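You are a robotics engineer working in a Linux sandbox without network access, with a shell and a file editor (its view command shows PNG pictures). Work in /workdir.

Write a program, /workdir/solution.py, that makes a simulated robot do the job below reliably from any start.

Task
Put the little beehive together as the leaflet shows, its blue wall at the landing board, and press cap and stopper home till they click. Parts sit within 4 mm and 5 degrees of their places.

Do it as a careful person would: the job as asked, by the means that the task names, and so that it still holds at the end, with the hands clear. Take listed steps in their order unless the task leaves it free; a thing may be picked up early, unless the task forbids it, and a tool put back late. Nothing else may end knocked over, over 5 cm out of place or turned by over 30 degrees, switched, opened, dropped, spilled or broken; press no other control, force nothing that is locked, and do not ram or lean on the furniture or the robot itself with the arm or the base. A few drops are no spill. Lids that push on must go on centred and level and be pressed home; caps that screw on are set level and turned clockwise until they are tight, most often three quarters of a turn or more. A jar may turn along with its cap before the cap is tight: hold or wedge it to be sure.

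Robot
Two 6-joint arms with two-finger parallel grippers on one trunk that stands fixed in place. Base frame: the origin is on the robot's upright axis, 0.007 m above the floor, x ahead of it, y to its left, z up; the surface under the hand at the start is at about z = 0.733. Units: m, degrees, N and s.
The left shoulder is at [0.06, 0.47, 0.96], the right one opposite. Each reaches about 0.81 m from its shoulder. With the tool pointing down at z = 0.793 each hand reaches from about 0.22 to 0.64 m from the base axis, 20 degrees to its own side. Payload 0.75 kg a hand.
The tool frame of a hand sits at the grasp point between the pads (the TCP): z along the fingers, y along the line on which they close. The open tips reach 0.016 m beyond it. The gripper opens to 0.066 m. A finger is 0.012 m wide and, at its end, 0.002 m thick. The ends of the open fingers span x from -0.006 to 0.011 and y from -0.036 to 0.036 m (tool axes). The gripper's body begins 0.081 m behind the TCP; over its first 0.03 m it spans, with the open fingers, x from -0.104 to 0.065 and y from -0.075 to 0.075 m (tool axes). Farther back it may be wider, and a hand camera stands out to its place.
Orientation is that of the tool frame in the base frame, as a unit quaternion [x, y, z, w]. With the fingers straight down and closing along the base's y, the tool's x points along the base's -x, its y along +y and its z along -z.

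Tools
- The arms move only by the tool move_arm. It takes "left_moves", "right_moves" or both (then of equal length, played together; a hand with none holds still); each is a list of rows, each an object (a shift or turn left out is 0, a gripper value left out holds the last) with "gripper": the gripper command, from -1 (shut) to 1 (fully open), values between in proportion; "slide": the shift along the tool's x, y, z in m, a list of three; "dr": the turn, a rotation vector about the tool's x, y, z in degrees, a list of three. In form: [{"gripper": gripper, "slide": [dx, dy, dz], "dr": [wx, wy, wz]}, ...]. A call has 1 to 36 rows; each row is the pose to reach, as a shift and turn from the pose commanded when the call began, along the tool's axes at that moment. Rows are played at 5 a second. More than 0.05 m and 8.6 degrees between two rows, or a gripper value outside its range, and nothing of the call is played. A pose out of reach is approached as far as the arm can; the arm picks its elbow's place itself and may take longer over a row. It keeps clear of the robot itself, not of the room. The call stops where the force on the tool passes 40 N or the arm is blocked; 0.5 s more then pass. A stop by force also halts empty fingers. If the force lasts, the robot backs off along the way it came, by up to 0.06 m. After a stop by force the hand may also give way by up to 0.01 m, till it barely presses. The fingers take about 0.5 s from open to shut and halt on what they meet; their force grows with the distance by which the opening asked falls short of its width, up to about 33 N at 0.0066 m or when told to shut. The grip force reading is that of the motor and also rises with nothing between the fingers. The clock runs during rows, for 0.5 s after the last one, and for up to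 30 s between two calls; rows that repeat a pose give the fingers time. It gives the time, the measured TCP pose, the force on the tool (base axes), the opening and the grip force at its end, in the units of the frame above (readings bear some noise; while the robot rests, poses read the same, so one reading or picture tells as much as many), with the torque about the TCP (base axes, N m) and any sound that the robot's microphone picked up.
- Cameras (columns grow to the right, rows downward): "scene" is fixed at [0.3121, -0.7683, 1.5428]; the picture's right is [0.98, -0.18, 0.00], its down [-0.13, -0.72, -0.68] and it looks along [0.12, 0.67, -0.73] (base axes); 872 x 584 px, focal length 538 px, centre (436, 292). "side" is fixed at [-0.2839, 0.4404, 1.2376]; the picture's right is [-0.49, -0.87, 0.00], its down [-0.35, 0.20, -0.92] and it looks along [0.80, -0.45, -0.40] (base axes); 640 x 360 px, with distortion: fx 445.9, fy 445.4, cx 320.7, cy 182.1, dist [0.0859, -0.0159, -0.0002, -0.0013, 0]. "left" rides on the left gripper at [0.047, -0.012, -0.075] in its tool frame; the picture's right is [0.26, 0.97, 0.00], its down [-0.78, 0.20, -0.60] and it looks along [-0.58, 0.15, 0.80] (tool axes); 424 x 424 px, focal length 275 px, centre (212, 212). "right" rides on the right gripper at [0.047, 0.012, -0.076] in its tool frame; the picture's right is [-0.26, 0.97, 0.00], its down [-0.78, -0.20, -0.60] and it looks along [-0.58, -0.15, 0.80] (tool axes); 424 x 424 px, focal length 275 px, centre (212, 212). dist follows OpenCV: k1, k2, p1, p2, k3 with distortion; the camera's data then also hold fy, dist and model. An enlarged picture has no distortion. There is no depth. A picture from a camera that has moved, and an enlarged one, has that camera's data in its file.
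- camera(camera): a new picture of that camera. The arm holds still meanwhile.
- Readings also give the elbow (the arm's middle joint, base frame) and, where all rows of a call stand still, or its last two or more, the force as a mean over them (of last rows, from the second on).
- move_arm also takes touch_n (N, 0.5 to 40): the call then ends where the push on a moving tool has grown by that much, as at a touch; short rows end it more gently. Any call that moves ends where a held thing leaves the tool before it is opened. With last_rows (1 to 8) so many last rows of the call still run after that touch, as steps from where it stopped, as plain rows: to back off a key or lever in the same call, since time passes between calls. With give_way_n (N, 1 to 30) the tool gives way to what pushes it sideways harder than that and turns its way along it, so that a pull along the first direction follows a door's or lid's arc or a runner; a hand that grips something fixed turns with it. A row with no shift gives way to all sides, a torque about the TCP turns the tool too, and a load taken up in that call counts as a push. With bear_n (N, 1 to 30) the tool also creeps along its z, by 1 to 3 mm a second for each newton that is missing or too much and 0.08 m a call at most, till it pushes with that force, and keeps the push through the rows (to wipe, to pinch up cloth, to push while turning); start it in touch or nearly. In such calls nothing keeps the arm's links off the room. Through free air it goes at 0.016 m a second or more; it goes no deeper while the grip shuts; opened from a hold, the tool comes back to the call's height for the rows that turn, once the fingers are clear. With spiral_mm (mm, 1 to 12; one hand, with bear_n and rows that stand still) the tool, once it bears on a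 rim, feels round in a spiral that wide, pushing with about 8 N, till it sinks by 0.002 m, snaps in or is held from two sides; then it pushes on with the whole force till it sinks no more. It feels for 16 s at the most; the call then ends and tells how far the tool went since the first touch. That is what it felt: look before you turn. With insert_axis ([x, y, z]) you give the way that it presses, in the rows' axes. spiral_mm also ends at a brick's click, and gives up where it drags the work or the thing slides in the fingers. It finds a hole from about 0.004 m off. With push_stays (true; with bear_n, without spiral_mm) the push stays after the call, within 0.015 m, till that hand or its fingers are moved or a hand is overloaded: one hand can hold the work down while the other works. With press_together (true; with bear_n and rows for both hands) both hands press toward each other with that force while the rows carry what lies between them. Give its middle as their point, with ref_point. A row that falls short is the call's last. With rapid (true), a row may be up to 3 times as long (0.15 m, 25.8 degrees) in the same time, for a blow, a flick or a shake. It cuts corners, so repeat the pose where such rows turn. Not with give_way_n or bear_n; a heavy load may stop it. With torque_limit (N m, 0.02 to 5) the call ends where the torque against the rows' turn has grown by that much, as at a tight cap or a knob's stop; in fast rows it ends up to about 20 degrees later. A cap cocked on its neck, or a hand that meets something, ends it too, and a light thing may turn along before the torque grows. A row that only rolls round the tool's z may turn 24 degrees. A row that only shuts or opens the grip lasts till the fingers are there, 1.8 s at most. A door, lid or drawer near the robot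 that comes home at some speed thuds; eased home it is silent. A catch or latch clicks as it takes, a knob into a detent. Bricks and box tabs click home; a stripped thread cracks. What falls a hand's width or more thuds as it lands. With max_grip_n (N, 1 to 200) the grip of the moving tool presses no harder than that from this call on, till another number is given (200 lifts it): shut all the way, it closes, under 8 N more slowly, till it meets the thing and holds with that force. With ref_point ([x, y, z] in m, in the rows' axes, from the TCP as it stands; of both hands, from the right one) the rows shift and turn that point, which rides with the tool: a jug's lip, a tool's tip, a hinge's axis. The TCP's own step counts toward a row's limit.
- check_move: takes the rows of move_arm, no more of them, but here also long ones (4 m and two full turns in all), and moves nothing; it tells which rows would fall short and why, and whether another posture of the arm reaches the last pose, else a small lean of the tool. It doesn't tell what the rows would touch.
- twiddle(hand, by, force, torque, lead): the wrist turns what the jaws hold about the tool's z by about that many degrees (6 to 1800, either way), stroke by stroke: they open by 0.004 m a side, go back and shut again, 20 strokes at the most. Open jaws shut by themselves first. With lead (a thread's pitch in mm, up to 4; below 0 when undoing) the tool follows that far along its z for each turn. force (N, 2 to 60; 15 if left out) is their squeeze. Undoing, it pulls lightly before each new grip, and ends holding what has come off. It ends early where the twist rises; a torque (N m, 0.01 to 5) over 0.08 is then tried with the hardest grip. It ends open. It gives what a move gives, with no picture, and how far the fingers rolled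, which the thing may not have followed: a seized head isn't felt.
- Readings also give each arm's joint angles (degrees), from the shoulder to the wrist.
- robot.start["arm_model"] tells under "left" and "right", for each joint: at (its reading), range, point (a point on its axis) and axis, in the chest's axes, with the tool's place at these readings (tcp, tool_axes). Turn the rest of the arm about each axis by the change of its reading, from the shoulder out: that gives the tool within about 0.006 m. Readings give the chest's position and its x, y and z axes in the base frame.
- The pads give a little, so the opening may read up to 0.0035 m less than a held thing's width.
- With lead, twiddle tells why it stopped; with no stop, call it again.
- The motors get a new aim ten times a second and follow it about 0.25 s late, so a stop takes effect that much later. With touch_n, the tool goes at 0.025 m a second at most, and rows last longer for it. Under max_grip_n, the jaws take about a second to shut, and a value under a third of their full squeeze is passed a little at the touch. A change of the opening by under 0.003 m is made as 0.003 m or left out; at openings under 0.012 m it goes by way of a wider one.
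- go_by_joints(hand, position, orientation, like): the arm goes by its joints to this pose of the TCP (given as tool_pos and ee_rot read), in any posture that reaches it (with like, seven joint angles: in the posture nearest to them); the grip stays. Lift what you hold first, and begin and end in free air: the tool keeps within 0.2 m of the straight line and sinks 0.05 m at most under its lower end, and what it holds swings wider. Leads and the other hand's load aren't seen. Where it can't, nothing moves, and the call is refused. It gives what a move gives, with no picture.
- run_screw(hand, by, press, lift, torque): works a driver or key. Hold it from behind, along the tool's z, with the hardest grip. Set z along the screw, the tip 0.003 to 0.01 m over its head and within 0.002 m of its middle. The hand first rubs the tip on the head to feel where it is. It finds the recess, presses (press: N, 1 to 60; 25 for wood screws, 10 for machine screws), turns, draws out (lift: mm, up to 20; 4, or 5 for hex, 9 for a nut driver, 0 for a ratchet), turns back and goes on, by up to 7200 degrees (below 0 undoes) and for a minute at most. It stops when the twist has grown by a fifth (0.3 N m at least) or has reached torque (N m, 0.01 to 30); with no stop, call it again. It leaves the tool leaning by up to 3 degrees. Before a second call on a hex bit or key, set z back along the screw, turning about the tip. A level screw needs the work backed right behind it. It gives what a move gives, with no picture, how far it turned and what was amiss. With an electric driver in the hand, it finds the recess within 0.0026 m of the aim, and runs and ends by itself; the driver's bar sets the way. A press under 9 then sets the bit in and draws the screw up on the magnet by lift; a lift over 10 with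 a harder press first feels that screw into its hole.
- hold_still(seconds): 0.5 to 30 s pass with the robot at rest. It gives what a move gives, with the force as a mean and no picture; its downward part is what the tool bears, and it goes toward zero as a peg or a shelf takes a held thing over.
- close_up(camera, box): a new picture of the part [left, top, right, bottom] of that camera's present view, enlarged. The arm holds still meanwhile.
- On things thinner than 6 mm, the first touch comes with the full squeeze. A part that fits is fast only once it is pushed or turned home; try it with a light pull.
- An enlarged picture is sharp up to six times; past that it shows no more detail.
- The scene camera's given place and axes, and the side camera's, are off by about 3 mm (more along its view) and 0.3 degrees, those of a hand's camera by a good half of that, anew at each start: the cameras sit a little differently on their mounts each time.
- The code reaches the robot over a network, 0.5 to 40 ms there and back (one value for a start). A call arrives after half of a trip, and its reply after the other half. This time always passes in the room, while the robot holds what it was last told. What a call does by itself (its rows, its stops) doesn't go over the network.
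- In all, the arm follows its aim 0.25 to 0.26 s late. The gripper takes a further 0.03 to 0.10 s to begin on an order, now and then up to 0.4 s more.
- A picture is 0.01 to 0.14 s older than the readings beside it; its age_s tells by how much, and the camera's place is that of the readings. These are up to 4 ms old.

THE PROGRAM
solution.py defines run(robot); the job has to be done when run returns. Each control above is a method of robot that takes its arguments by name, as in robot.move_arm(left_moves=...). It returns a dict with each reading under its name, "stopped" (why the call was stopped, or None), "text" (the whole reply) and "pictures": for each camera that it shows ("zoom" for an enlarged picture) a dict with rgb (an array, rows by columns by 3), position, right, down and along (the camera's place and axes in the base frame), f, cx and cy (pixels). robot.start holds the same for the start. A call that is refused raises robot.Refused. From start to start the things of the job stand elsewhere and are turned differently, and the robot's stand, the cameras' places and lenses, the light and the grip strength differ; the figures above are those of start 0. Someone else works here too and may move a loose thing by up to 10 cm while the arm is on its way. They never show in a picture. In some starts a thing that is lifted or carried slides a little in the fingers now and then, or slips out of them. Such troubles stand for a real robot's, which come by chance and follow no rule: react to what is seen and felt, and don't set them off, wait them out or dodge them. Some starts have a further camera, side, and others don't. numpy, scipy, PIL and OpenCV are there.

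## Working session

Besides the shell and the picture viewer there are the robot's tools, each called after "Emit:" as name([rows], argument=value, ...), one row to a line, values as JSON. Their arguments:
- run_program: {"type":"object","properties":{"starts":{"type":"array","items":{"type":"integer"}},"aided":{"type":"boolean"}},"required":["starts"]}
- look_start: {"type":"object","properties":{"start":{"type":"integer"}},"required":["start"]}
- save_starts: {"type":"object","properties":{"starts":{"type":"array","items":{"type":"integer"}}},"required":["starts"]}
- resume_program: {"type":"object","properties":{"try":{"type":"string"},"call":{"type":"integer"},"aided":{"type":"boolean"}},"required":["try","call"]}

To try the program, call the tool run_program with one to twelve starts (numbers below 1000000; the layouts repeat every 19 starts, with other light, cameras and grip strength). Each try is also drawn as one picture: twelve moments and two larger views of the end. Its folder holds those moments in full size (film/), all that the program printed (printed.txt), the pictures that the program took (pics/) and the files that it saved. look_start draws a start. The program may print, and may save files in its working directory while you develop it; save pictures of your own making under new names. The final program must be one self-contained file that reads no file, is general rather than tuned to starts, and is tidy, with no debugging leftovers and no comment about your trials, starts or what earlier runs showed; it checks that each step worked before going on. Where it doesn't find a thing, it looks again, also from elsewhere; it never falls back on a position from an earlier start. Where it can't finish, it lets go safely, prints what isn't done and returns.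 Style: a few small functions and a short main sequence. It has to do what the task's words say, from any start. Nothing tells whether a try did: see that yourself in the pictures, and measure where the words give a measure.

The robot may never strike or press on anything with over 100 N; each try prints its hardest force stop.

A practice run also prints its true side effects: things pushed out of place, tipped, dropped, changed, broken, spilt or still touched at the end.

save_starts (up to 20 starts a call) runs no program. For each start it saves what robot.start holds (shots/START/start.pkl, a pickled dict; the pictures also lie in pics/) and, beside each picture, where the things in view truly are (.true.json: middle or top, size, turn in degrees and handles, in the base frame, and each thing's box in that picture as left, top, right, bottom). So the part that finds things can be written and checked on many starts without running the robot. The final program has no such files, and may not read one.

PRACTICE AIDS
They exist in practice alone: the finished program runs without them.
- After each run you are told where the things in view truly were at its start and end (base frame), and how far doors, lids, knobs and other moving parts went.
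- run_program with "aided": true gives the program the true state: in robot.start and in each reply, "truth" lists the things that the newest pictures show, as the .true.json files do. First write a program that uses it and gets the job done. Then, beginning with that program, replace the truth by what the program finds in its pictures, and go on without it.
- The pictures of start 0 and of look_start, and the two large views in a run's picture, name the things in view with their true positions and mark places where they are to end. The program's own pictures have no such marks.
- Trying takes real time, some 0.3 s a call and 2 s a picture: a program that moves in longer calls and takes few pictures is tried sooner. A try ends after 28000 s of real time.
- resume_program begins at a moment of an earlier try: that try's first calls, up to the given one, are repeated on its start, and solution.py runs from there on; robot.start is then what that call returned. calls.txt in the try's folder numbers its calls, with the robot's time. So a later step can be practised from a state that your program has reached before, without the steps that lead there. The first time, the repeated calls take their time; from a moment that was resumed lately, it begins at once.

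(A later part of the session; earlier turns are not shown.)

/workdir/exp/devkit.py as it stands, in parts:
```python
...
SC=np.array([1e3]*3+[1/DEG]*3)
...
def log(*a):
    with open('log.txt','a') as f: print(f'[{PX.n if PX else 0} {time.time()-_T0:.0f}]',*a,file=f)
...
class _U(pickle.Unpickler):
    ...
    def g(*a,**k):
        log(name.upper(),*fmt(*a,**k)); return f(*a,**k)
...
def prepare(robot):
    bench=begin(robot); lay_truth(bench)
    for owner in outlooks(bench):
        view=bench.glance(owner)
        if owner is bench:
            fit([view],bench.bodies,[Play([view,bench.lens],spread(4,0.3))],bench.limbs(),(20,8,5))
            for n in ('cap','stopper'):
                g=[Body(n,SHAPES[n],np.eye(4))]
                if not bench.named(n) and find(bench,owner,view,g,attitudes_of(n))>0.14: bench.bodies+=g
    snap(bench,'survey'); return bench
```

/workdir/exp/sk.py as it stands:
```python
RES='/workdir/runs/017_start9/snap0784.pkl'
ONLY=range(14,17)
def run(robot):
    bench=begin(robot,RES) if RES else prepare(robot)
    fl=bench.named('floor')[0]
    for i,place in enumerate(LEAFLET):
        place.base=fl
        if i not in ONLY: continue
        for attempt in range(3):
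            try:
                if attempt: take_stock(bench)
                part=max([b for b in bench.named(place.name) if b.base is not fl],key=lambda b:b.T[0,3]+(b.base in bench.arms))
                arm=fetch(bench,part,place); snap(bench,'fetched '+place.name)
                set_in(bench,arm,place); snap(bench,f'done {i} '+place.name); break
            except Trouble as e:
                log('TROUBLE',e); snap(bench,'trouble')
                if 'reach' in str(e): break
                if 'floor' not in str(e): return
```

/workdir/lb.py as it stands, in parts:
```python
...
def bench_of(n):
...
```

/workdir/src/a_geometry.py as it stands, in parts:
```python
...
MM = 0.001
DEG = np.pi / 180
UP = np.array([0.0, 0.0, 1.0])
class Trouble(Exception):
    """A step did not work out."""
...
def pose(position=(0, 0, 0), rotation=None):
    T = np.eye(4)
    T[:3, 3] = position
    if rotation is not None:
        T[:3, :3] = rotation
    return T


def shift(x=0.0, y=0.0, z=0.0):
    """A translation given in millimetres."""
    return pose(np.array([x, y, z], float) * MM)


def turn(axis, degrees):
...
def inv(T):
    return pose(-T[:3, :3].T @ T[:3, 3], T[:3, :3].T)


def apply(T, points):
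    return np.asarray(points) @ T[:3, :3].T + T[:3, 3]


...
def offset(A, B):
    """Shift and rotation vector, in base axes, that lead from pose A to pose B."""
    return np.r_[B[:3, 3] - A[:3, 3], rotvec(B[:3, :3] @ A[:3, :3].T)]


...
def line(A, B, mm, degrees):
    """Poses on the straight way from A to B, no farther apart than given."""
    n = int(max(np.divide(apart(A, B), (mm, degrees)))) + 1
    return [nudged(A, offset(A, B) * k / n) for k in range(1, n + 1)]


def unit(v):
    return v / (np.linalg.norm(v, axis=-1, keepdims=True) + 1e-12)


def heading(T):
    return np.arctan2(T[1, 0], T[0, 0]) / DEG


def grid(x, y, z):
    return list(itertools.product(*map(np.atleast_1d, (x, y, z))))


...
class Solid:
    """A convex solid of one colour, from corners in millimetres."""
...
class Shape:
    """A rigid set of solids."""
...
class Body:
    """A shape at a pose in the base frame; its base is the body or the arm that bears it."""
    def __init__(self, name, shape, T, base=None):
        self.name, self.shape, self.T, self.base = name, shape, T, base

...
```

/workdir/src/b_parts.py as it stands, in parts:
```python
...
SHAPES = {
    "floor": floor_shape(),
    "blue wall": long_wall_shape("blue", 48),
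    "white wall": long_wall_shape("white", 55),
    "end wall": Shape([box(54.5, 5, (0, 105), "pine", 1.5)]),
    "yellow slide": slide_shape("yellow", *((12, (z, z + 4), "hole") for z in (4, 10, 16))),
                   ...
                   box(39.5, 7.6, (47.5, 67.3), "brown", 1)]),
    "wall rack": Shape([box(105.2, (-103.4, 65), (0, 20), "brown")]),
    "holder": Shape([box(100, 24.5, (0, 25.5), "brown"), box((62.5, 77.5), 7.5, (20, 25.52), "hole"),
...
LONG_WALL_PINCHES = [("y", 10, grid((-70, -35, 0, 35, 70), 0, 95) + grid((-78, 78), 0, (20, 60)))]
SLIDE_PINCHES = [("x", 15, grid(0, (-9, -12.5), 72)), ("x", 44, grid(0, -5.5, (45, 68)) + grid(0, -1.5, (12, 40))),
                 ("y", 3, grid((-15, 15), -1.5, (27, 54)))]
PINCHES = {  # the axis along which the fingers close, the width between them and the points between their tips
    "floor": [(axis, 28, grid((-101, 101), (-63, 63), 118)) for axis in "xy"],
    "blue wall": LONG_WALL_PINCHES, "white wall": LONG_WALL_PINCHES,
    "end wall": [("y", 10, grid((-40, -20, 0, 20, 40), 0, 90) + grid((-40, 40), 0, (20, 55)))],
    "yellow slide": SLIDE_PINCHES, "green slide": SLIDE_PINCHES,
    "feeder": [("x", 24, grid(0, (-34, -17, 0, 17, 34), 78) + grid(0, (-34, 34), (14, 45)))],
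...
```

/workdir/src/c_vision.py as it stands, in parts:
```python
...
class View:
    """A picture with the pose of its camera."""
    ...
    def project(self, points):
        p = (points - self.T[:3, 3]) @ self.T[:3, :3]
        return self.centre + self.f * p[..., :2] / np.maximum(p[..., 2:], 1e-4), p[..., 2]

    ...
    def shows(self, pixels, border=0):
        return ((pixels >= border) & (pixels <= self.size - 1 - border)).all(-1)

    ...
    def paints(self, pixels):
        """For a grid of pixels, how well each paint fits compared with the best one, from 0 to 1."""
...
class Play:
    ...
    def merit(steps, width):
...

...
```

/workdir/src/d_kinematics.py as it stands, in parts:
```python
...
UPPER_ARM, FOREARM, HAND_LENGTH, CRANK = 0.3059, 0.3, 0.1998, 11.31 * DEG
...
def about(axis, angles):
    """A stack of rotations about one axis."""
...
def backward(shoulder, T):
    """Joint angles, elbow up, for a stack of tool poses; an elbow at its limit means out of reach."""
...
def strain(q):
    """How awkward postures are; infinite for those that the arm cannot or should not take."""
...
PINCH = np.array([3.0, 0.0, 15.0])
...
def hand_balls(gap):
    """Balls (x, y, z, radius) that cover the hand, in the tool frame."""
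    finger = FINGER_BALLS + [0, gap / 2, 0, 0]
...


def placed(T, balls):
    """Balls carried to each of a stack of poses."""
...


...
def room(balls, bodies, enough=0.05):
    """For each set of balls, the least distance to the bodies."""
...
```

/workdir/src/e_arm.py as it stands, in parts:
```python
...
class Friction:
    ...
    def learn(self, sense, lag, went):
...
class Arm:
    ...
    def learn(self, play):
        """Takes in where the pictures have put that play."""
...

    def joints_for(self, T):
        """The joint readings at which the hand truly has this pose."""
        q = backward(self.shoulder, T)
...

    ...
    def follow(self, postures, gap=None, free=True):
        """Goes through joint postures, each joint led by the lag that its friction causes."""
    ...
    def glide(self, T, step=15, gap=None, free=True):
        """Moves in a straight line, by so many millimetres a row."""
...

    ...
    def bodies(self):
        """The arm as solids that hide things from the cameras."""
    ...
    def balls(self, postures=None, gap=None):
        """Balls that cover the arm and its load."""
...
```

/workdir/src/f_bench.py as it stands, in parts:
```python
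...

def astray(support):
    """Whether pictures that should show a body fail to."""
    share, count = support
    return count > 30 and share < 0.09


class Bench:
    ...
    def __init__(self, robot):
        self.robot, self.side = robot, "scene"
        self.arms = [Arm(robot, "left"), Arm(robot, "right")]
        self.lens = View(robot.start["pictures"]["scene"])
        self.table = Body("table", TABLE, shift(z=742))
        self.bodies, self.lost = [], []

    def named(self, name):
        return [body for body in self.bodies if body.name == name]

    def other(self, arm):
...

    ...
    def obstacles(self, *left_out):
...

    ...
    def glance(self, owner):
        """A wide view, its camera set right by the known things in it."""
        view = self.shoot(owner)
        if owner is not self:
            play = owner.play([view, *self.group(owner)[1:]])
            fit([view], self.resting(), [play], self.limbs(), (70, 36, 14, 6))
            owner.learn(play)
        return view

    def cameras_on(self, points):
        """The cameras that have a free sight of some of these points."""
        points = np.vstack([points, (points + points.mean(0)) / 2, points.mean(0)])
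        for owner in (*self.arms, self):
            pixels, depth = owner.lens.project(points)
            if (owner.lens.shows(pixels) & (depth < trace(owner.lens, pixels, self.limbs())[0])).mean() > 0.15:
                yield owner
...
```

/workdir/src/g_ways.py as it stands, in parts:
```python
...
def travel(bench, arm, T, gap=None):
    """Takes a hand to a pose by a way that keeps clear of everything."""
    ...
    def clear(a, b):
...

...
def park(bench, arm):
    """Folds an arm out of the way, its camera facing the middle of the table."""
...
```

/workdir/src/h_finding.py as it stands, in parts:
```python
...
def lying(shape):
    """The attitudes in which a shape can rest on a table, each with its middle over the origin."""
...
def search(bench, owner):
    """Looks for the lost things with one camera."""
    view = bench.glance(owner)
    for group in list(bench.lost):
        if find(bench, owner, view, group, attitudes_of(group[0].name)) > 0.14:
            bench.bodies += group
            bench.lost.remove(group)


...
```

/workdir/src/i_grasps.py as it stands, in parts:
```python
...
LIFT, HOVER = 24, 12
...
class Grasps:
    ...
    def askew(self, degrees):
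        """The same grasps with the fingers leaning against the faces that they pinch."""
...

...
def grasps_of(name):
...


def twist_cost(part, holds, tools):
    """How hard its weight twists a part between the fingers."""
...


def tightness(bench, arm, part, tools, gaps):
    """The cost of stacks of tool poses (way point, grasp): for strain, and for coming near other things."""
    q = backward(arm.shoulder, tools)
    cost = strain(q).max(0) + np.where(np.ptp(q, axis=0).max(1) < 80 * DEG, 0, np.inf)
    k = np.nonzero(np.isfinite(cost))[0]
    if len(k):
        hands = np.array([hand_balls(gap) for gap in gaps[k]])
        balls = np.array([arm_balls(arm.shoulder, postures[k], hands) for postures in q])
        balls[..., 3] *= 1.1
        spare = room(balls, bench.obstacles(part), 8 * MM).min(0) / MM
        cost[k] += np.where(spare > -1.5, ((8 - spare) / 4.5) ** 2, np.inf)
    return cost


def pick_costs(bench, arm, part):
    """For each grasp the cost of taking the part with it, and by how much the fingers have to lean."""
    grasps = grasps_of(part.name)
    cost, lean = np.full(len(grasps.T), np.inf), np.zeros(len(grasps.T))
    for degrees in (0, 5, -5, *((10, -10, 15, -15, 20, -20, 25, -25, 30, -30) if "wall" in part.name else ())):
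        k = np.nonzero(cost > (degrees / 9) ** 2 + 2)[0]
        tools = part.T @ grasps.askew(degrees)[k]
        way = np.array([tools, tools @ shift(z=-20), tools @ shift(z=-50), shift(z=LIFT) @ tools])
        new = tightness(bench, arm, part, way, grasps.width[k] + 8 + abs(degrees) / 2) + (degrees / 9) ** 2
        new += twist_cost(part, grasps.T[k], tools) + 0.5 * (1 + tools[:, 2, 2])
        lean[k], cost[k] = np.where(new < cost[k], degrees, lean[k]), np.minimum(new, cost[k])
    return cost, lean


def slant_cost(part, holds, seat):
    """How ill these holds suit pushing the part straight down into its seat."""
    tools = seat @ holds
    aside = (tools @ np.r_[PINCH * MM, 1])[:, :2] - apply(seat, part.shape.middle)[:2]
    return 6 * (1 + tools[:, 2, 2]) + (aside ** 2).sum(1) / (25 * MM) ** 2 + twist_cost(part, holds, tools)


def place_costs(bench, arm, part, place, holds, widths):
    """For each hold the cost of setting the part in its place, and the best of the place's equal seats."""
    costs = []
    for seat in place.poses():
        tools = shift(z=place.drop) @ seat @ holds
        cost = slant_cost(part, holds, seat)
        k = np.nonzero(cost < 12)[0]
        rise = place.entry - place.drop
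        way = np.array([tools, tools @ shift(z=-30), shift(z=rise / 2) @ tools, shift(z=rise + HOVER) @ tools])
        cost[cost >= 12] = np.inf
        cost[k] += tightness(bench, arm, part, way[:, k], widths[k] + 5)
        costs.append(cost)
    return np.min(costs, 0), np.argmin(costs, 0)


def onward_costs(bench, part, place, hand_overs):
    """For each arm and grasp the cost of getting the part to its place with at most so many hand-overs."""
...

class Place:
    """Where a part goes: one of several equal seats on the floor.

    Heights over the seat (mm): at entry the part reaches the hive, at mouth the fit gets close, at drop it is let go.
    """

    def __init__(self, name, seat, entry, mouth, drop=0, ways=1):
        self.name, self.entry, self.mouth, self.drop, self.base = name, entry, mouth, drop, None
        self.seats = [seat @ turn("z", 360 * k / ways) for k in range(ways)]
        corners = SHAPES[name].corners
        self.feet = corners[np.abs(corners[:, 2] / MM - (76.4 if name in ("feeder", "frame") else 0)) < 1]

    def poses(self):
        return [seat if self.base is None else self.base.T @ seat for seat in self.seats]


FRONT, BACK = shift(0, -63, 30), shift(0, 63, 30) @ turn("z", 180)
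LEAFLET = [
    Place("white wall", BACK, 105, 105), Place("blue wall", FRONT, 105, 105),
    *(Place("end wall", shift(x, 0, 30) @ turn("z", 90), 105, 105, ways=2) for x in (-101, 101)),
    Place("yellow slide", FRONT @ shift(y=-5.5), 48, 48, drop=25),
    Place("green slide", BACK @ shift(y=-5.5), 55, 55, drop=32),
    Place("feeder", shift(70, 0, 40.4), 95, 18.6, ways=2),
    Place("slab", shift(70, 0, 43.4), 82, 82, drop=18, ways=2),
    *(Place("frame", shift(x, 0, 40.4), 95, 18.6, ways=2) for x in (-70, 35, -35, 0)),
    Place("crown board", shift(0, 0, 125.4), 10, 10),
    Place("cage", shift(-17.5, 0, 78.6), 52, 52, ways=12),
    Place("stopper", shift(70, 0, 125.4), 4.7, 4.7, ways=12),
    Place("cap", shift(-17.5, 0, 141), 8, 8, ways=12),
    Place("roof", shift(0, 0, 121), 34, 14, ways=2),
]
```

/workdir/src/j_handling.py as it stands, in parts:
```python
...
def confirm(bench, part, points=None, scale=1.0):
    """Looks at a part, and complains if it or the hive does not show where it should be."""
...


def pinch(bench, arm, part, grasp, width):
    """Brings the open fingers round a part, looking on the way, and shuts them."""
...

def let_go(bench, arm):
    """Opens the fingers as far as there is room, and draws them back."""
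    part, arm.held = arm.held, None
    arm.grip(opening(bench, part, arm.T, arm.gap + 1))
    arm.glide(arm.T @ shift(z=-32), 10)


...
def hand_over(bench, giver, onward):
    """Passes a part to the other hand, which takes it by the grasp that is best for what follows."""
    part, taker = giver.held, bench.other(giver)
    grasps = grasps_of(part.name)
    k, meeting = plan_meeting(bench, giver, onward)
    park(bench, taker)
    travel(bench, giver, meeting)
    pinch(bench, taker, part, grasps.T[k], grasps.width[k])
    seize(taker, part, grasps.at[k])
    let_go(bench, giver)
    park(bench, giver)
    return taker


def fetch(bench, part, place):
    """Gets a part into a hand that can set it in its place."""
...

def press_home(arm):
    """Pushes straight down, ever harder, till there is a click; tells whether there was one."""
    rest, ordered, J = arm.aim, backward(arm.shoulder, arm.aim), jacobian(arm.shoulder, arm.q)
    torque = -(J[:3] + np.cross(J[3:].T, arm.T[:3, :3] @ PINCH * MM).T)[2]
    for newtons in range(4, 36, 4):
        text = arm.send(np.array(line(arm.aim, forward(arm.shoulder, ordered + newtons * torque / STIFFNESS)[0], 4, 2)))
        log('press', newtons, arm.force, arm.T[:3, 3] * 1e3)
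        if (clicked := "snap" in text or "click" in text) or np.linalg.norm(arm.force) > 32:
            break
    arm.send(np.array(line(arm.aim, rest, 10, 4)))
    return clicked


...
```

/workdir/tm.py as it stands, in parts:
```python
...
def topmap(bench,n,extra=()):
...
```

View /workdir/v/a.jpg

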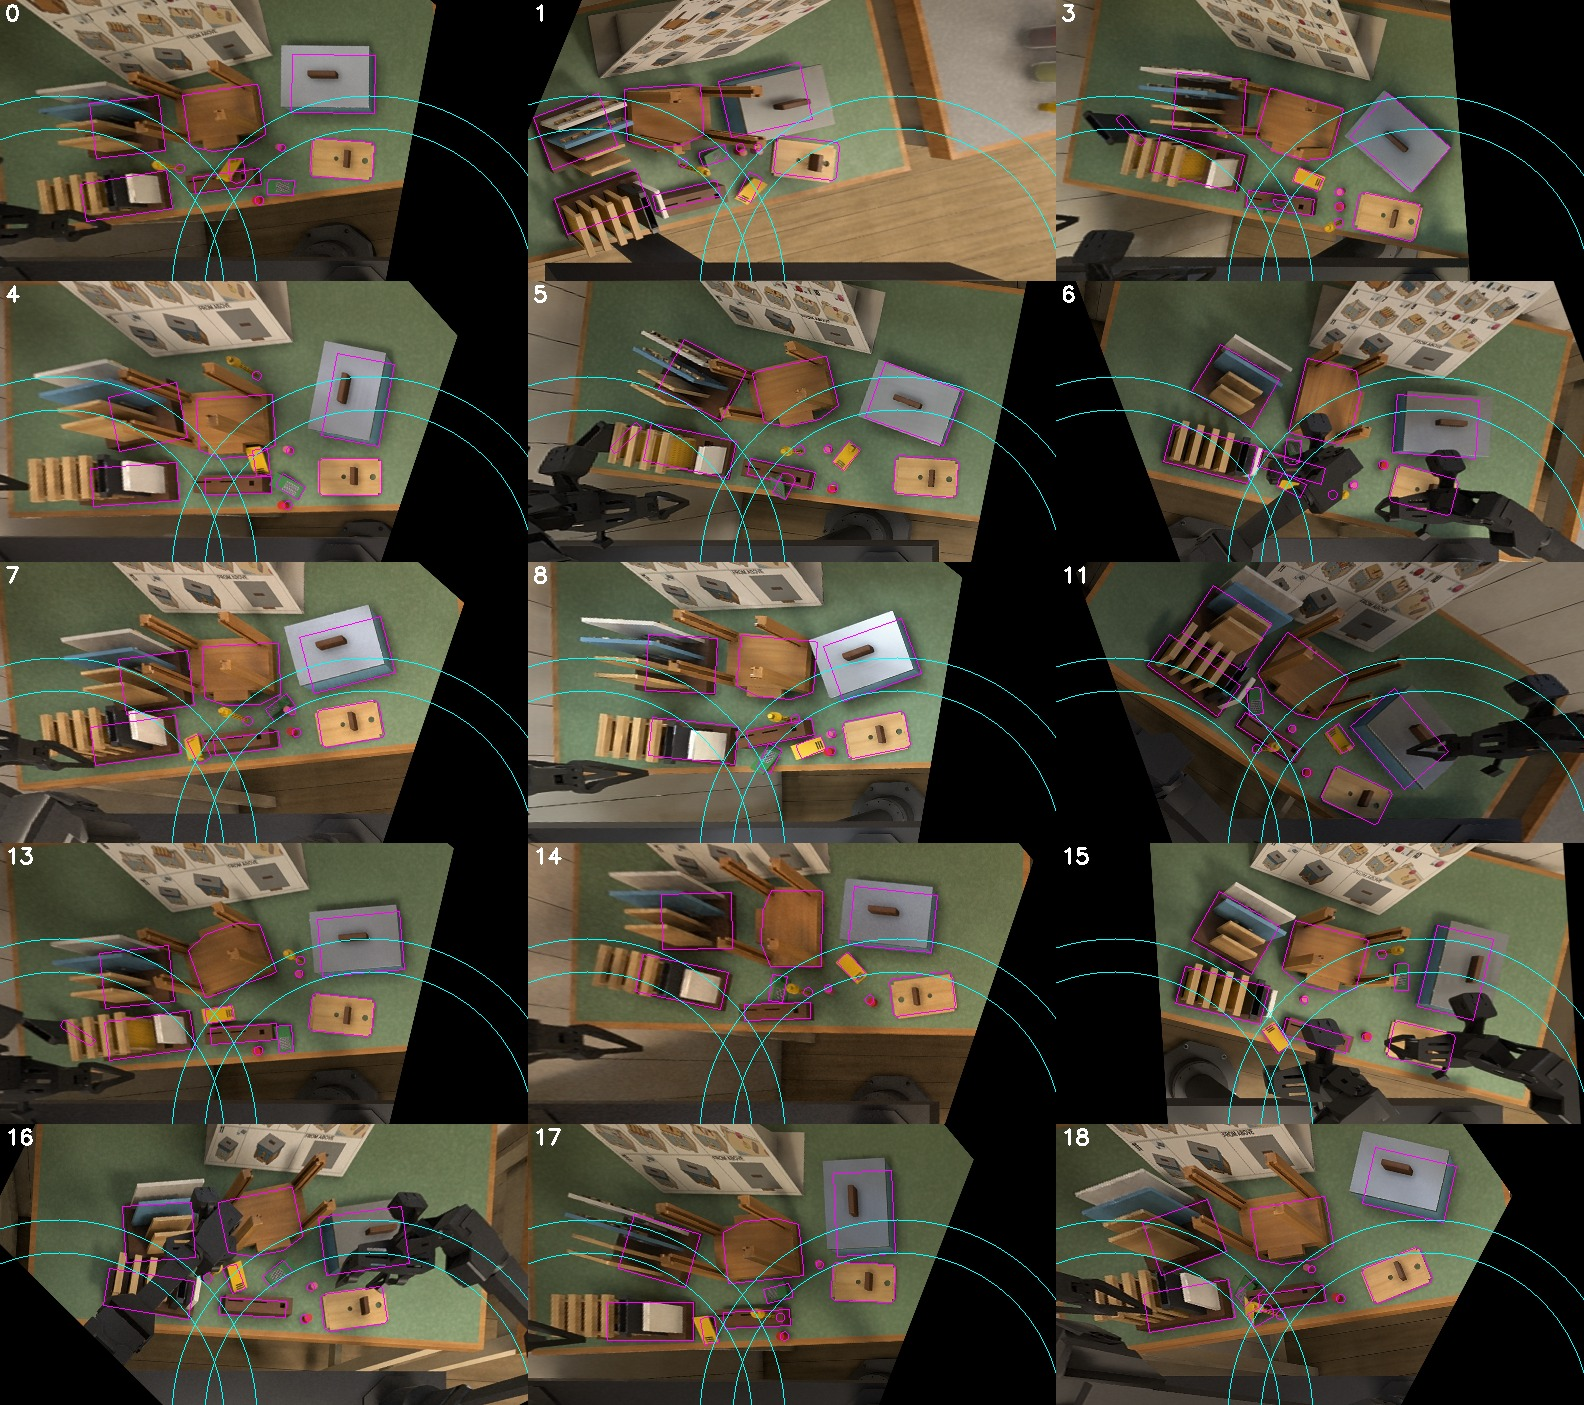

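```bash
cd /workdir
python3 - <<'EOF'
s=open('src/i_grasps.py').read()
a=s.index('def pick_costs'); b=s.index('def slant_cost')
s=s[:a]+'''def leans(part):
    """By how much the fingers may lean against the faces that they pinch, each with its cost."""
    most = 30 if "wall" in part.name or part.name == "roof" else 10
    return [(degrees, (degrees / 8) ** 2) for degrees in sorted(range(-most, most + 1, 5), key=abs)]


def pick_costs(bench, arm, part, lift=LIFT):
    """For each grasp the cost of taking the part with it, and by how much the fingers have to lean."""
    grasps = grasps_of(part.name)
    cost, lean = np.full(len(grasps.T), np.inf), np.zeros(len(grasps.T))
    for degrees, price in leans(part):
        k = np.nonzero(cost > price + 2)[0]
        tools = part.T @ grasps.askew(degrees)[k]
        way = np.array([tools, tools @ shift(z=-20), tools @ shift(z=-50), shift(z=lift) @ tools])
        new = tightness(bench, arm, part, way, grasps.width[k] + 8 + abs(degrees) / 2) + price
        new += twist_cost(part, grasps.T[k], tools) * (lift > 0) + 0.5 * (1 + tools[:, 2, 2])
        lean[k], cost[k] = np.where(new < cost[k], degrees, lean[k]), np.minimum(new, cost[k])
    return cost, lean


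'''+s[b:]
s=s.replace("        cost = slant_cost(part, holds, seat)\n","        cost = slant_cost(part, holds, seat) * (1 if place.base else 0.2)\n")
a=s.index('class Place:'); b=s.index('FRONT, BACK')
s=s[:a]+'''class Place:
    """Where a part goes: one of several equal seats, on the hive's floor or on the table.

    Heights over the seat (mm): at entry the part reaches the hive, at mouth the fit gets close, at drop it is let go.
    """

    def __init__(self, name, seats, entry, mouth=0, drop=0):
        self.name, self.seats, self.entry, self.mouth, self.drop, self.base = name, seats, entry, mouth, drop, None
        corners = SHAPES[name].corners
        self.feet = corners[np.abs(corners[:, 2] / MM - (76.4 if name in ("feeder", "frame") else 0)) < 1]

    def poses(self):
        return [seat if self.base is None else self.base.T @ seat for seat in self.seats]


def ways(count, seat):
    return [seat @ turn("z", 360 * k / count) for k in range(count)]


FRONT, BACK = shift(0, -63, 30), shift(0, 63, 30) @ turn("z", 180)
LEAFLET = [
    Place("white wall", [BACK], 105, 105), Place("blue wall", [FRONT], 105, 105),
    *(Place("end wall", ways(2, shift(x, 0, 30) @ turn("z", 90)), 105, 105) for x in (-101, 101)),
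    Place("yellow slide", [FRONT @ shift(y=-5.5)], 48, 48, drop=28),
    Place("green slide", [BACK @ shift(y=-5.5)], 55, 55, drop=35),
    Place("feeder", ways(2, shift(70, 0, 40.4)), 95, 18.6),
    Place("slab", ways(2, shift(70, 0, 43.4)), 82, 82, drop=18),
    *(Place("frame", ways(2, shift(x, 0, 40.4)), 95, 18.6) for x in (-70, 35, -35, 0)),
    Place("crown board", [shift(0, 0, 125.4)], 10, 10),
    Place("cage", ways(12, shift(-17.5, 0, 78.6)), 52, 52),
    Place("stopper", ways(12, shift(70, 0, 125.4)), 4.7, 4.7),
    Place("cap", ways(12, shift(-17.5, 0, 141)), 8, 8),
    Place("roof", ways(2, shift(0, 0, 121)), 34, 14),
]
'''
open('src/i_grasps.py','w').write(s)

s=open('src/f_bench.py').read()
s=s.replace('''

def astray''','''
CELL = 4 * MM
GROUND = np.moveaxis(np.mgrid[0:300, -250:250, 0:1][..., 0], 0, -1) * CELL


def cells(points):
    """The rows and columns of points on the map of the table."""
    index = np.rint((points[..., :2] - GROUND[0, 0, :2]) / CELL).astype(np.int32)
    return tuple(np.moveaxis(np.clip(index, 0, np.array(GROUND.shape[:2], np.int32) - 1), -1, 0))


def footprint(shape, poses):
    """A map of what the shape covers at any of these poses."""
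    covered = np.zeros(GROUND.shape[:2], np.uint8)
    for T in poses:
        cv2.fillConvexPoly(covered, cv2.convexHull(np.column_stack(cells(apply(T, shape.corners))[::-1])), 1)
    return covered > 0


def distances(covered):
    """A map of the distance to the covered cells in millimetres, negative within them."""
    away = lambda area: cv2.distanceTransform(np.uint8(~area), cv2.DIST_L2, 5) * CELL / MM
    return away(covered) - away(~covered)


def astray''',1)
s=s.replace("        self.bodies, self.lost = [], []\n","        self.bodies, self.lost = [], []\n        self.mat = np.zeros(GROUND.shape[:2], bool)\n")
s=s.replace('''            owner.learn(play)
        return view
''','''            owner.learn(play)
        return view

    def chart(self, view):
        """Notes where a view shows the bare mat."""
        pixels, depth = view.project(GROUND + self.table.T[:3, 3])
        bare = (view.paints(pixels)[..., 0] > 0.3) & view.shows(pixels) & (depth > 0.1)
        self.mat |= cv2.medianBlur(np.uint8(bare), 7) > 0
''')
open('src/f_bench.py','w').write(s)
s=open('src/h_finding.py').read()
s=s.replace('''    view = bench.glance(owner)
    for group in list(bench.lost):''','''    view = bench.glance(owner)
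    bench.chart(view)
    for group in list(bench.lost):''')
open('src/h_finding.py','w').write(s)
s=open('src/b_parts.py').read()
s=s.replace('grid((-40, 40), 0, (20, 55))','grid((-42, 42), 0, (24, 55))').replace('grid(0, -5.5, (45, 68))','grid(0, -5.5, (45, 68)) + grid(0, -2.5, 74)')
open('src/b_parts.py','w').write(s)
s=open('exp/devkit.py').read()
s=s.replace("        view=bench.glance(owner)\n","        view=bench.glance(owner); bench.chart(view)\n")
open('exp/devkit.py','w').write(s)
EOF
cat > src/k_dragging.py <<'EOF'
# ---------------------------------------------------------------- drawing things within reach

DRAGGING = {  # the reach of the friction under a thing and how far the hand trails its command (mm)
    "floor": (115, 13), "wall rack": (90, 13), "roof": (120, 5)}
OUT_OF_REACH = 25


def wrists(tools):
    return tools[..., :3, 3] - HAND_LENGTH * tools[..., :3, 2]


@functools.cache
def placing_needs(place):
    """Where over the floor a wrist may be to set a part in, and at what cost."""
    part, grasps = Body(place.name, SHAPES[place.name], np.eye(4)), grasps_of(place.name)
    hive = [Body("floor", SHAPES["floor"], np.eye(4))]
    hive += [Body(done.name, SHAPES[done.name], done.seats[0]) for done in LEAFLET[:LEAFLET.index(place)]]
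    hands, options = np.array([hand_balls(width + 5) for width in grasps.width]), []
    for seat in place.seats[:2]:
        cost = slant_cost(part, grasps.T, seat) + nearness_cost(placed(shift(z=place.drop) @ seat @ grasps.T, hands), hive)
        options.append(np.c_[wrists(shift(z=place.entry + HOVER) @ seat @ grasps.T), cost][cost < 10])
    return np.unique(np.vstack(options).round(3), axis=0)


def picking_needs(bench, part, ground):
    """Where over its ground a wrist may be to pick a part up, and at what cost."""
    grasps, options = grasps_of(part.name), []
    hands = np.array([hand_balls(width + 10) for width in grasps.width])
    for degrees, price in leans(part):
        tools = part.T @ grasps.askew(degrees)
        cost = nearness_cost(placed(tools, hands), [bench.table, *(b for b in bench.group(ground) if b is not part)])
        cost += 2 * price + twist_cost(part, grasps.T, tools) + 4 * (1 + tools[:, 2, 2]) ** 2
        options.append(np.c_[wrists(inv(ground.T) @ shift(z=LIFT) @ tools), cost][cost < OUT_OF_REACH])
    return np.unique(np.vstack(options).round(3), axis=0)


def reach_cost(bench, needs, poses):
    """For each pose of a ground, how hard it is for the arms to meet all these needs."""
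    shoulders = np.array([arm.shoulder for arm in bench.arms]) - poses[:, None, :3, 3]
    shoulders, total = np.float32(shoulders @ poses[:, :3, :3]), 0
    for options in map(np.float32, needs):
        at = options[:, :3]
        span = np.sqrt((shoulders ** 2).sum(2)[..., None] + (at ** 2).sum(1) - 2 * shoulders @ at.T)
        cost = options[:, 3] + (np.clip(span - 0.545, 0, 0.05) / 0.028) ** 2 + (span > 0.594) * (OUT_OF_REACH + 300 * (span - 0.594))
        total += cost.min((1, 2))
    return total


def drag_grips(bench, ground):
    """The best grip of each arm at each place by which a thing can be dragged: cost, arm, part, hold and width."""
    grips = {}
    for part in bench.group(ground):
        for arm in bench.arms if part.name in ("floor", "roof") or ground.name == "wall rack" != part.name else ():
            grasps, (costs, lean) = grasps_of(part.name), pick_costs(bench, arm, part, lift=0)
            for k in np.argsort(costs)[:np.isfinite(costs).sum()]:
                if part is ground or grasps.at[k][2, 3] < 30 * MM:  # a wall that is drawn by its top climbs out of its slot
                    grips.setdefault((arm, part, *grasps.at[k][:3, 3]), (costs[k], arm, part, grasps.askew(lean[k])[k], grasps.width[k]))
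    return sorted(grips.values(), key=lambda grip: grip[0])[:6]


def trail(ground, handles, steps):
    """The poses (way, step) of a thing that is drawn by a point of it, on each of several ways."""
    middle = apply(ground.T, ground.shape.middle)[:2] @ [1, 1j]
    hand = handles[:, :2] @ [1, 1j]
    lever, turned, poses = hand - middle, np.zeros(len(hand)), []
    for step in steps.T:
        swing = (lever.conj() * step).imag / ((DRAGGING[ground.name][0] * MM) ** 2 + np.abs(lever) ** 2)
        hand, lever, turned = hand + step, lever * np.exp(1j * swing), turned + swing
        origin = hand - lever - middle * np.exp(1j * turned)
        M = np.tile(np.eye(4), (len(hand), 1, 1))
        M[:, :3, :3], M[:, 0, 3], M[:, 1, 3] = about("z", turned), origin.real, origin.imag
        poses.append(M @ ground.T)
    return np.stack(poses, 1)


def off_the_mat(bench):
    """A map of where the table ends, or where something stands that is no part of the job."""
    known = bench.mat | np.any([footprint(body.shape, [body.T]) for body in bench.resting()], 0)
    return cv2.morphologyEx(np.uint8(known), cv2.MORPH_CLOSE, cv2.getStructuringElement(cv2.MORPH_ELLIPSE, (35, 35))) == 0


def plan_drag(bench, ground, merit, movable):
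    """The best of many ways to drag a thing: its grip, poses and the loose things in the way; None if none gains."""
    grips, random, count = drag_grips(bench, ground), np.random.default_rng(0), 3000
    if not grips:
        return None
    choice = random.integers(len(grips), size=count)
    holds = np.array([inv(ground.T) @ part.T @ hold for _, _, part, hold, _ in grips])[choice]
    bend = random.uniform(-2.2, 2.2, (count, 1)) * np.clip((np.arange(20) - random.uniform(1, 12, (count, 1))) / 3, 0, 1)
    poses = trail(ground, apply(ground.T, holds[:, :3] @ np.r_[PINCH * MM, 1]),
                  15 * MM * np.exp(1j * (random.uniform(0, 2 * np.pi, (count, 1)) + bend)))
    shoulders = np.array([grip[1].shoulder for grip in grips])[choice, None]
    blocked = np.linalg.norm(wrists(poses @ holds[:, None]) - shoulders, axis=2) > 0.597
    cost = 2 + 0.5 * np.array([grip[0] for grip in grips])[choice, None] + 0.15 * np.arange(20)
    rim = GROUND[np.abs(distances(footprint(ground.shape, [ground.T])) + 4) < 0.1]
    rim = rim[np.unique(rim // (16 * MM), axis=0, return_index=True)[1]] + ground.T[:3, 3] * UP
    passed = cells(placed(poses.astype(np.float32), np.float32(apply(inv(ground.T), rim))))
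    in_the_way = {}
    for body in [None, *(body for body in bench.resting(*bench.group(ground)) if not body.base)]:
        away = distances(footprint(body.shape, [body.T]) if body else off_the_mat(bench))
        gap, at_first = away[passed].min(2), away[cells(rim)].min()
        struck = np.maximum.accumulate(gap < np.minimum(at_first - 4 + np.arange(20), 16), 1)
        if body in movable:
            in_the_way[body] = struck | (gap < min(at_first - 4, 40 if body.shape.radius < 0.1 else 0)) | (at_first < 0)
            cost += in_the_way[body] * (1 + 25 * body.shape.radius)
        else:
            blocked |= struck
    free = ~np.maximum.accumulate(blocked, 1)
    cost[~free] = np.inf
    cost[free] += merit(poses[free])
    for way in np.argsort(cost.min(1))[:60]:
        last = cost[way].argmin()
        if cost[way, last] > merit(ground.T[None])[0]:
            break
        arm, loose = grips[choice[way]][1], [body for body, struck in in_the_way.items() if struck[way, last]]
        postures = backward(arm.shoulder, poses[way, :last + 1] @ holds[way])
        spare = room(arm.balls(postures, 30), bench.obstacles(*bench.group(ground), *loose))
        if np.isfinite(strain(postures)).all() and spare.min() > 8 * MM:
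            log('   drag plan', ground.name, 'cost %.1f merit %.1f from %.1f' % (cost[way, last], merit(poses[way, last][None])[0], merit(ground.T[None])[0]), offset(ground.T, poses[way, last])[[0, 1, 5]] * SC[[0, 1, 5]], last + 1, [b.name for b in loose])
            return grips[choice[way]][1:], poses[way, :last + 1], loose
    return None


def drag(bench, ground, grip, poses):
    """Pinches a thing and draws it over the mat, the wrist turning along with it."""
    arm, part, hold, width = grip
    moves = poses @ inv(ground.T)
    park(bench, bench.other(arm))
    pinch(bench, arm, part, hold, width)
    tools = np.array([arm.T, *(moves @ arm.T)])
    leads = unit(np.diff(tools[:, :3] @ np.r_[PINCH * MM, 1], axis=0)) * DRAGGING[ground.name][1] * MM
    ahead = [arm.T, *(pose(lead) @ T for lead, T in zip(leads, tools[1:]))]
    arm.follow([arm.joints_for(T) for a, b in zip(ahead, ahead[1:]) for T in line(a, b, 8, 4)], free=False)
    arm.follow([arm.q], free=False)
    short = (apply(arm.T, PINCH * MM) - apply(tools[-1], PINCH * MM)) * [1, 1, 0]
    log('   dragged, short', short * 1e3, 'gap', arm.gap)
    for body in bench.group(ground):
        body.T = pose(short) @ moves[-1] @ body.T
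    let_go(bench, arm, part)
    confirm(bench, ground, scale=6)


def set_aside(bench, part, swept):
    """Puts a loose thing down on the bare mat, clear of the swept area."""
    taken = np.any([footprint(body.shape, [body.T]) for body in bench.resting(part)], 0)
    spare = np.minimum(np.minimum(distances(swept) - 10, distances(taken)), distances(off_the_mat(bench)) + 10)
    resting = max(lying(part.shape), key=lambda T: T[2, :3] @ part.T[2, :3])
    turned = [turn("z", heading(part.T @ inv(resting)) + yaw) @ resting for yaw in (0, -30, 30, -60, 60, -90, 90)]
    spots = GROUND[::4, ::4][spare[::4, ::4] > 20] + bench.table.T[:3, 3]
    seats = (np.array([pose(spot) for spot in spots])[:, None] @ turned).reshape(-1, 4, 4)
    gap = spare[cells(placed(seats, part.shape.balls))].min(1)
    arm = min(bench.arms, key=lambda arm: pick_costs(bench, arm, part)[0].min())
    middles = (seats @ np.r_[part.shape.middle, 1])[:, :2]
    cost = (np.abs(np.linalg.norm(middles - arm.shoulder[:2], axis=1) - 0.42) / 0.12) ** 3
    cost += np.linalg.norm(middles - part.middle[:2], axis=1) / 0.2 + (np.maximum(60 - gap, 0) / 25) ** 2
    best = [k for k in np.argsort(cost) if gap[k] > 12][:72:3]
    if not best:
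        raise Trouble(f"there is no room for the {part.name}")
    place = Place(part.name, seats[best], entry=10)
    put_down(bench, fetch(bench, part, place), place)


def bring(bench, ground, merit):
    """Drags a thing, in as many pulls as are of use, to where its pose has the least cost."""
    for _ in range(4):
        if merit(ground.T[None])[0] < 3:
            break
        movable = [body for body in bench.resting(ground) if not body.base and body.name in PINCHES and body.name != "floor"
                   and min(pick_costs(bench, arm, body)[0].min() for arm in bench.arms) < 5]
        plan = plan_drag(bench, ground, merit, movable)
        if plan is None:
            break
        grip, poses, loose = plan
        for part in sorted(loose, key=lambda body: -body.shape.radius):
            set_aside(bench, part, footprint(ground.shape, poses))
        drag(bench, ground, grip, poses)


def within_reach(bench, place, part):
    """Sees to it that the arms get to the hive's empty places and to the next part."""
    if place is LEAFLET[0]:
        bring(bench, place.base, functools.partial(reach_cost, bench, [placing_needs(later) for later in LEAFLET]))
    ground = part.base or part
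    if ground in bench.arms or ground.name not in ("wall rack", "roof"):
        return
    stock = bench.group(ground)[1:] or [part]
    needs = [picking_needs(bench, body, ground) for body in stock]
    weight = 0 if ground is part else 1 if len(stock) > 1 else 30
    bring(bench, ground, lambda poses: reach_cost(bench, needs, poses) + weight * straying_cost(ground, poses))


def straying_cost(body, poses):
    """The cost of leaving a thing that is no part of the hive away from where it stood."""
    away = np.linalg.norm((poses - body.home) @ np.r_[body.shape.middle, 1], axis=1) / (30 * MM)
    turned = np.linalg.norm((poses - body.home)[:, :2, 0], axis=1) / (18 * DEG)
    excess = np.maximum(np.maximum(away, turned) - 1, 0)
    return np.minimum(12 * excess, 4) + 0.3 * excess
EOF
python3 - <<'EOF'
s=open('/workdir/src/i_grasps.py').read()
s=s.replace('''def tightness(''','''def nearness_cost(balls, bodies):
    """The cost of each set of balls for coming near the bodies."""
    spare = room(balls * [1, 1, 1, 1.1], bodies, 8 * MM) / MM
    return np.where(spare > -1.5, ((8 - spare) / 4.5) ** 2, np.inf)


def tightness(''')
s=s.replace('''        balls[..., 3] *= 1.1
        spare = room(balls, bench.obstacles(part), 8 * MM).min(0) / MM
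        cost[k] += np.where(spare > -1.5, ((8 - spare) / 4.5) ** 2, np.inf)
''','''        cost[k] += nearness_cost(balls, bench.obstacles(part)).max(0)
''')
open('/workdir/src/i_grasps.py','w').write(s)
s=open('/workdir/src/j_handling.py').read()
s=s.replace('''def let_go(bench, arm):''','def let_go(bench, arm, part):').replace("    part, arm.held = arm.held, None\n","    arm.held = None\n").replace("let_go(bench, giver)","let_go(bench, giver, part)").replace("    let_go(bench, arm)\n","    let_go(bench, arm, part)\n")
s=s.replace('''def press_home(''','''def put_down(bench, arm, place):
    """Sets the held part on the table."""
    part = arm.held
    seat = place.poses()[place_costs(bench, arm, part, place, arm.hold[None], np.array([arm.gap]))[1][0]]
    travel(bench, arm, shift(z=place.entry + HOVER) @ seat @ arm.hold)
    confirm(bench, part, scale=3)
    arm.glide(shift(z=-2) @ seat @ arm.hold, 5, free=False)
    part.base, part.T = None, seat
    let_go(bench, arm, part)
    confirm(bench, part, scale=3)


def press_home(''')
open('/workdir/src/j_handling.py','w').write(s)
s=open('/workdir/src/a_geometry.py').read()
s=s.replace("self.name, self.shape, self.T, self.base = name, shape, T, base","self.name, self.shape, self.T, self.base, self.home = name, shape, T, base, T")
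open('/workdir/src/a_geometry.py','w').write(s)
s=open('/workdir/exp/sk.py').read()
s=s.replace("                arm=fetch(","                within_reach(bench,place,part)\n                arm=fetch(")
open('/workdir/exp/sk.py','w').write(s)
EOF
cat > t5.py <<'EOF'
"""offline drag planning with teleports"""
from tm import *
import dev
G=dev.__dict__; O=[]
G['log']=lambda *a:O.append(' '.join(map(str,a[1:])))
def drag_(bench,ground,grip,poses):
    M=poses[-1]@inv(ground.T); O[-1]+=f' {grip[0].side}'
    for b in bench.group(ground): b.T=M@b.T
def fetch_(bench,part,place):
    on=onward_costs(bench,part,place,0); c={a:pick_costs(bench,a,part)[0]+on[a] for a in bench.arms}; a=min(c,key=lambda a:c[a].min()); k=c[a].argmin(); g=grasps_of(part.name)
    O[-1]+=f' [{c[a][k]:.0f}]'; part.T=place.poses()[place_costs(bench,a,part,place,g.T[k:k+1],g.width[k:k+1])[1][0]]
G.update(drag=drag_,fetch=fetch_,put_down=lambda *a:0)
np.set_printoptions(precision=0)
for n in map(int,sys.argv[1:]):
    bench=bench_of(n); fl=bench.named('floor')[0]; O.clear(); t=time.time(); o=[]
    for c in('scene','left','right'): bench.chart(View(bench.robot.start['pictures'][c]))
    bench.mat|=footprint(Shape([Solid(np.vstack([apply(b.T,b.shape.corners) for b in bench.bodies])/MM,'mat')]),[np.eye(4)])
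    for place in LEAFLET:
        place.base=fl
        c=[b for b in bench.named(place.name) if b.base is not fl]
        if not c: continue
        part=max(c,key=lambda b:b.T[0,3])
        try: within_reach(bench,place,part)
        except Trouble as e: O.append(str(e))
        if place is LEAFLET[0]: Image.fromarray(topmap(bench,n)).save(f'v/m{n:02d}.png')
        pk=min(pick_costs(bench,a,part)[0].min() for a in bench.arms)
        on=onward_costs(bench,part,place,0); pl=min(c.min() for c in on.values())
        if pk>4 or pl>4: o.append(f"{place.name[:5]} {pk:.0f}>{pl:.0f}")
        part.T=place.poses()[0]; part.base=fl
    print(n,'%.0fs'%(time.time()-t),'d %.2f'%min(np.linalg.norm((fl.T[:3,3]-a.shoulder)[:2]) for a in bench.arms),' | '.join(o),*['\n    '+x for x in O])
EOF
cat > par <<'EOF'
#!/bin/bash
# par script.py : all 19 layouts on two cpus
export OMP_NUM_THREADS=1 OPENBLAS_NUM_THREADS=1
python3 $1 0 1 2 3 4 5 6 7 8 9 > /tmp/a.txt 2>&1 & python3 $1 10 11 12 13 14 15 16 17 18 > /tmp/b.txt 2>&1; wait; cat /tmp/a.txt /tmp/b.txt
EOF
chmod +x par; ./par t5.py | sed 's/inf/X/g'
```

```text
Traceback (most recent call last):
  File "/workdir/t5.py", line 23, in <module>
    try: within_reach(bench,place,part)
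         ~~~~~~~~~~~~^^^^^^^^^^^^^^^^^^
  File "/workdir/src/k_dragging.py", line 182, in within_reach
    bring(bench, place.base, functools.partial(reach_cost, bench, [placing_needs(later) for later in LEAFLET]))
    ~~~~~^^^^^^^^^^^^^^^^^^^^^^^^^^^^^^^^^^^^^^^^^^^^^^^^^^^^^^^^^^^^^^^^^^^^^^^^^^^^^^^^^^^^^^^^^^^^^^^^^^^^^^
  File "/workdir/src/k_dragging.py", line 170, in bring
    plan = plan_drag(bench, ground, merit, movable)
  File "/workdir/src/k_dragging.py", line 97, in plan_drag
    passed = cells(placed(poses.astype(np.float32), np.float32(apply(inv(ground.T), rim))))
                   ~~~~~~^^^^^^^^^^^^^^^^^^^^^^^^^^^^^^^^^^^^^^^^^^^^^^^^^^^^^^^^^^^^^^^^^
  File "/workdir/src/d_kinematics.py", line 96, in placed
    return np.concatenate([centres, np.broadcast_to(balls[..., 3:], centres.shape[:-1] + (1,))], -1)
                                    ~~~~~~~~~~~~~~~^^^^^^^^^^^^^^^^^^^^^^^^^^^^^^^^^^^^^^^^^^^
ValueError: operands could not be broadcast together with remapped shapes [original->remapped]: (51,0)  and requested shape (3000,20,51,1)
Traceback (most recent call last):
  File "/workdir/t5.py", line 23, in <module>
    try: within_reach(bench,place,part)
         ~~~~~~~~~~~~^^^^^^^^^^^^^^^^^^
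  File "/workdir/src/k_dragging.py", line 182, in within_reach
    bring(bench, place.base, functools.partial(reach_cost, bench, [placing_needs(later) for later in LEAFLET]))
    ~~~~~^^^^^^^^^^^^^^^^^^^^^^^^^^^^^^^^^^^^^^^^^^^^^^^^^^^^^^^^^^^^^^^^^^^^^^^^^^^^^^^^^^^^^^^^^^^^^^^^^^^^^^
  File "/workdir/src/k_dragging.py", line 170, in bring
    plan = plan_drag(bench, ground, merit, movable)
  File "/workdir/src/k_dragging.py", line 97, in plan_drag
    passed = cells(placed(poses.astype(np.float32), np.float32(apply(inv(ground.T), rim))))
                   ~~~~~~^^^^^^^^^^^^^^^^^^^^^^^^^^^^^^^^^^^^^^^^^^^^^^^^^^^^^^^^^^^^^^^^^
  File "/workdir/src/d_kinematics.py", line 96, in placed
    return np.concatenate([centres, np.broadcast_to(balls[..., 3:], centres.shape[:-1] + (1,))], -1)
                                    ~~~~~~~~~~~~~~~^^^^^^^^^^^^^^^^^^^^^^^^^^^^^^^^^^^^^^^^^^^
ValueError: operands could not be broadcast together with remapped shapes [original->remapped]: (56,0)  and requested shape (3000,20,56,1)
```

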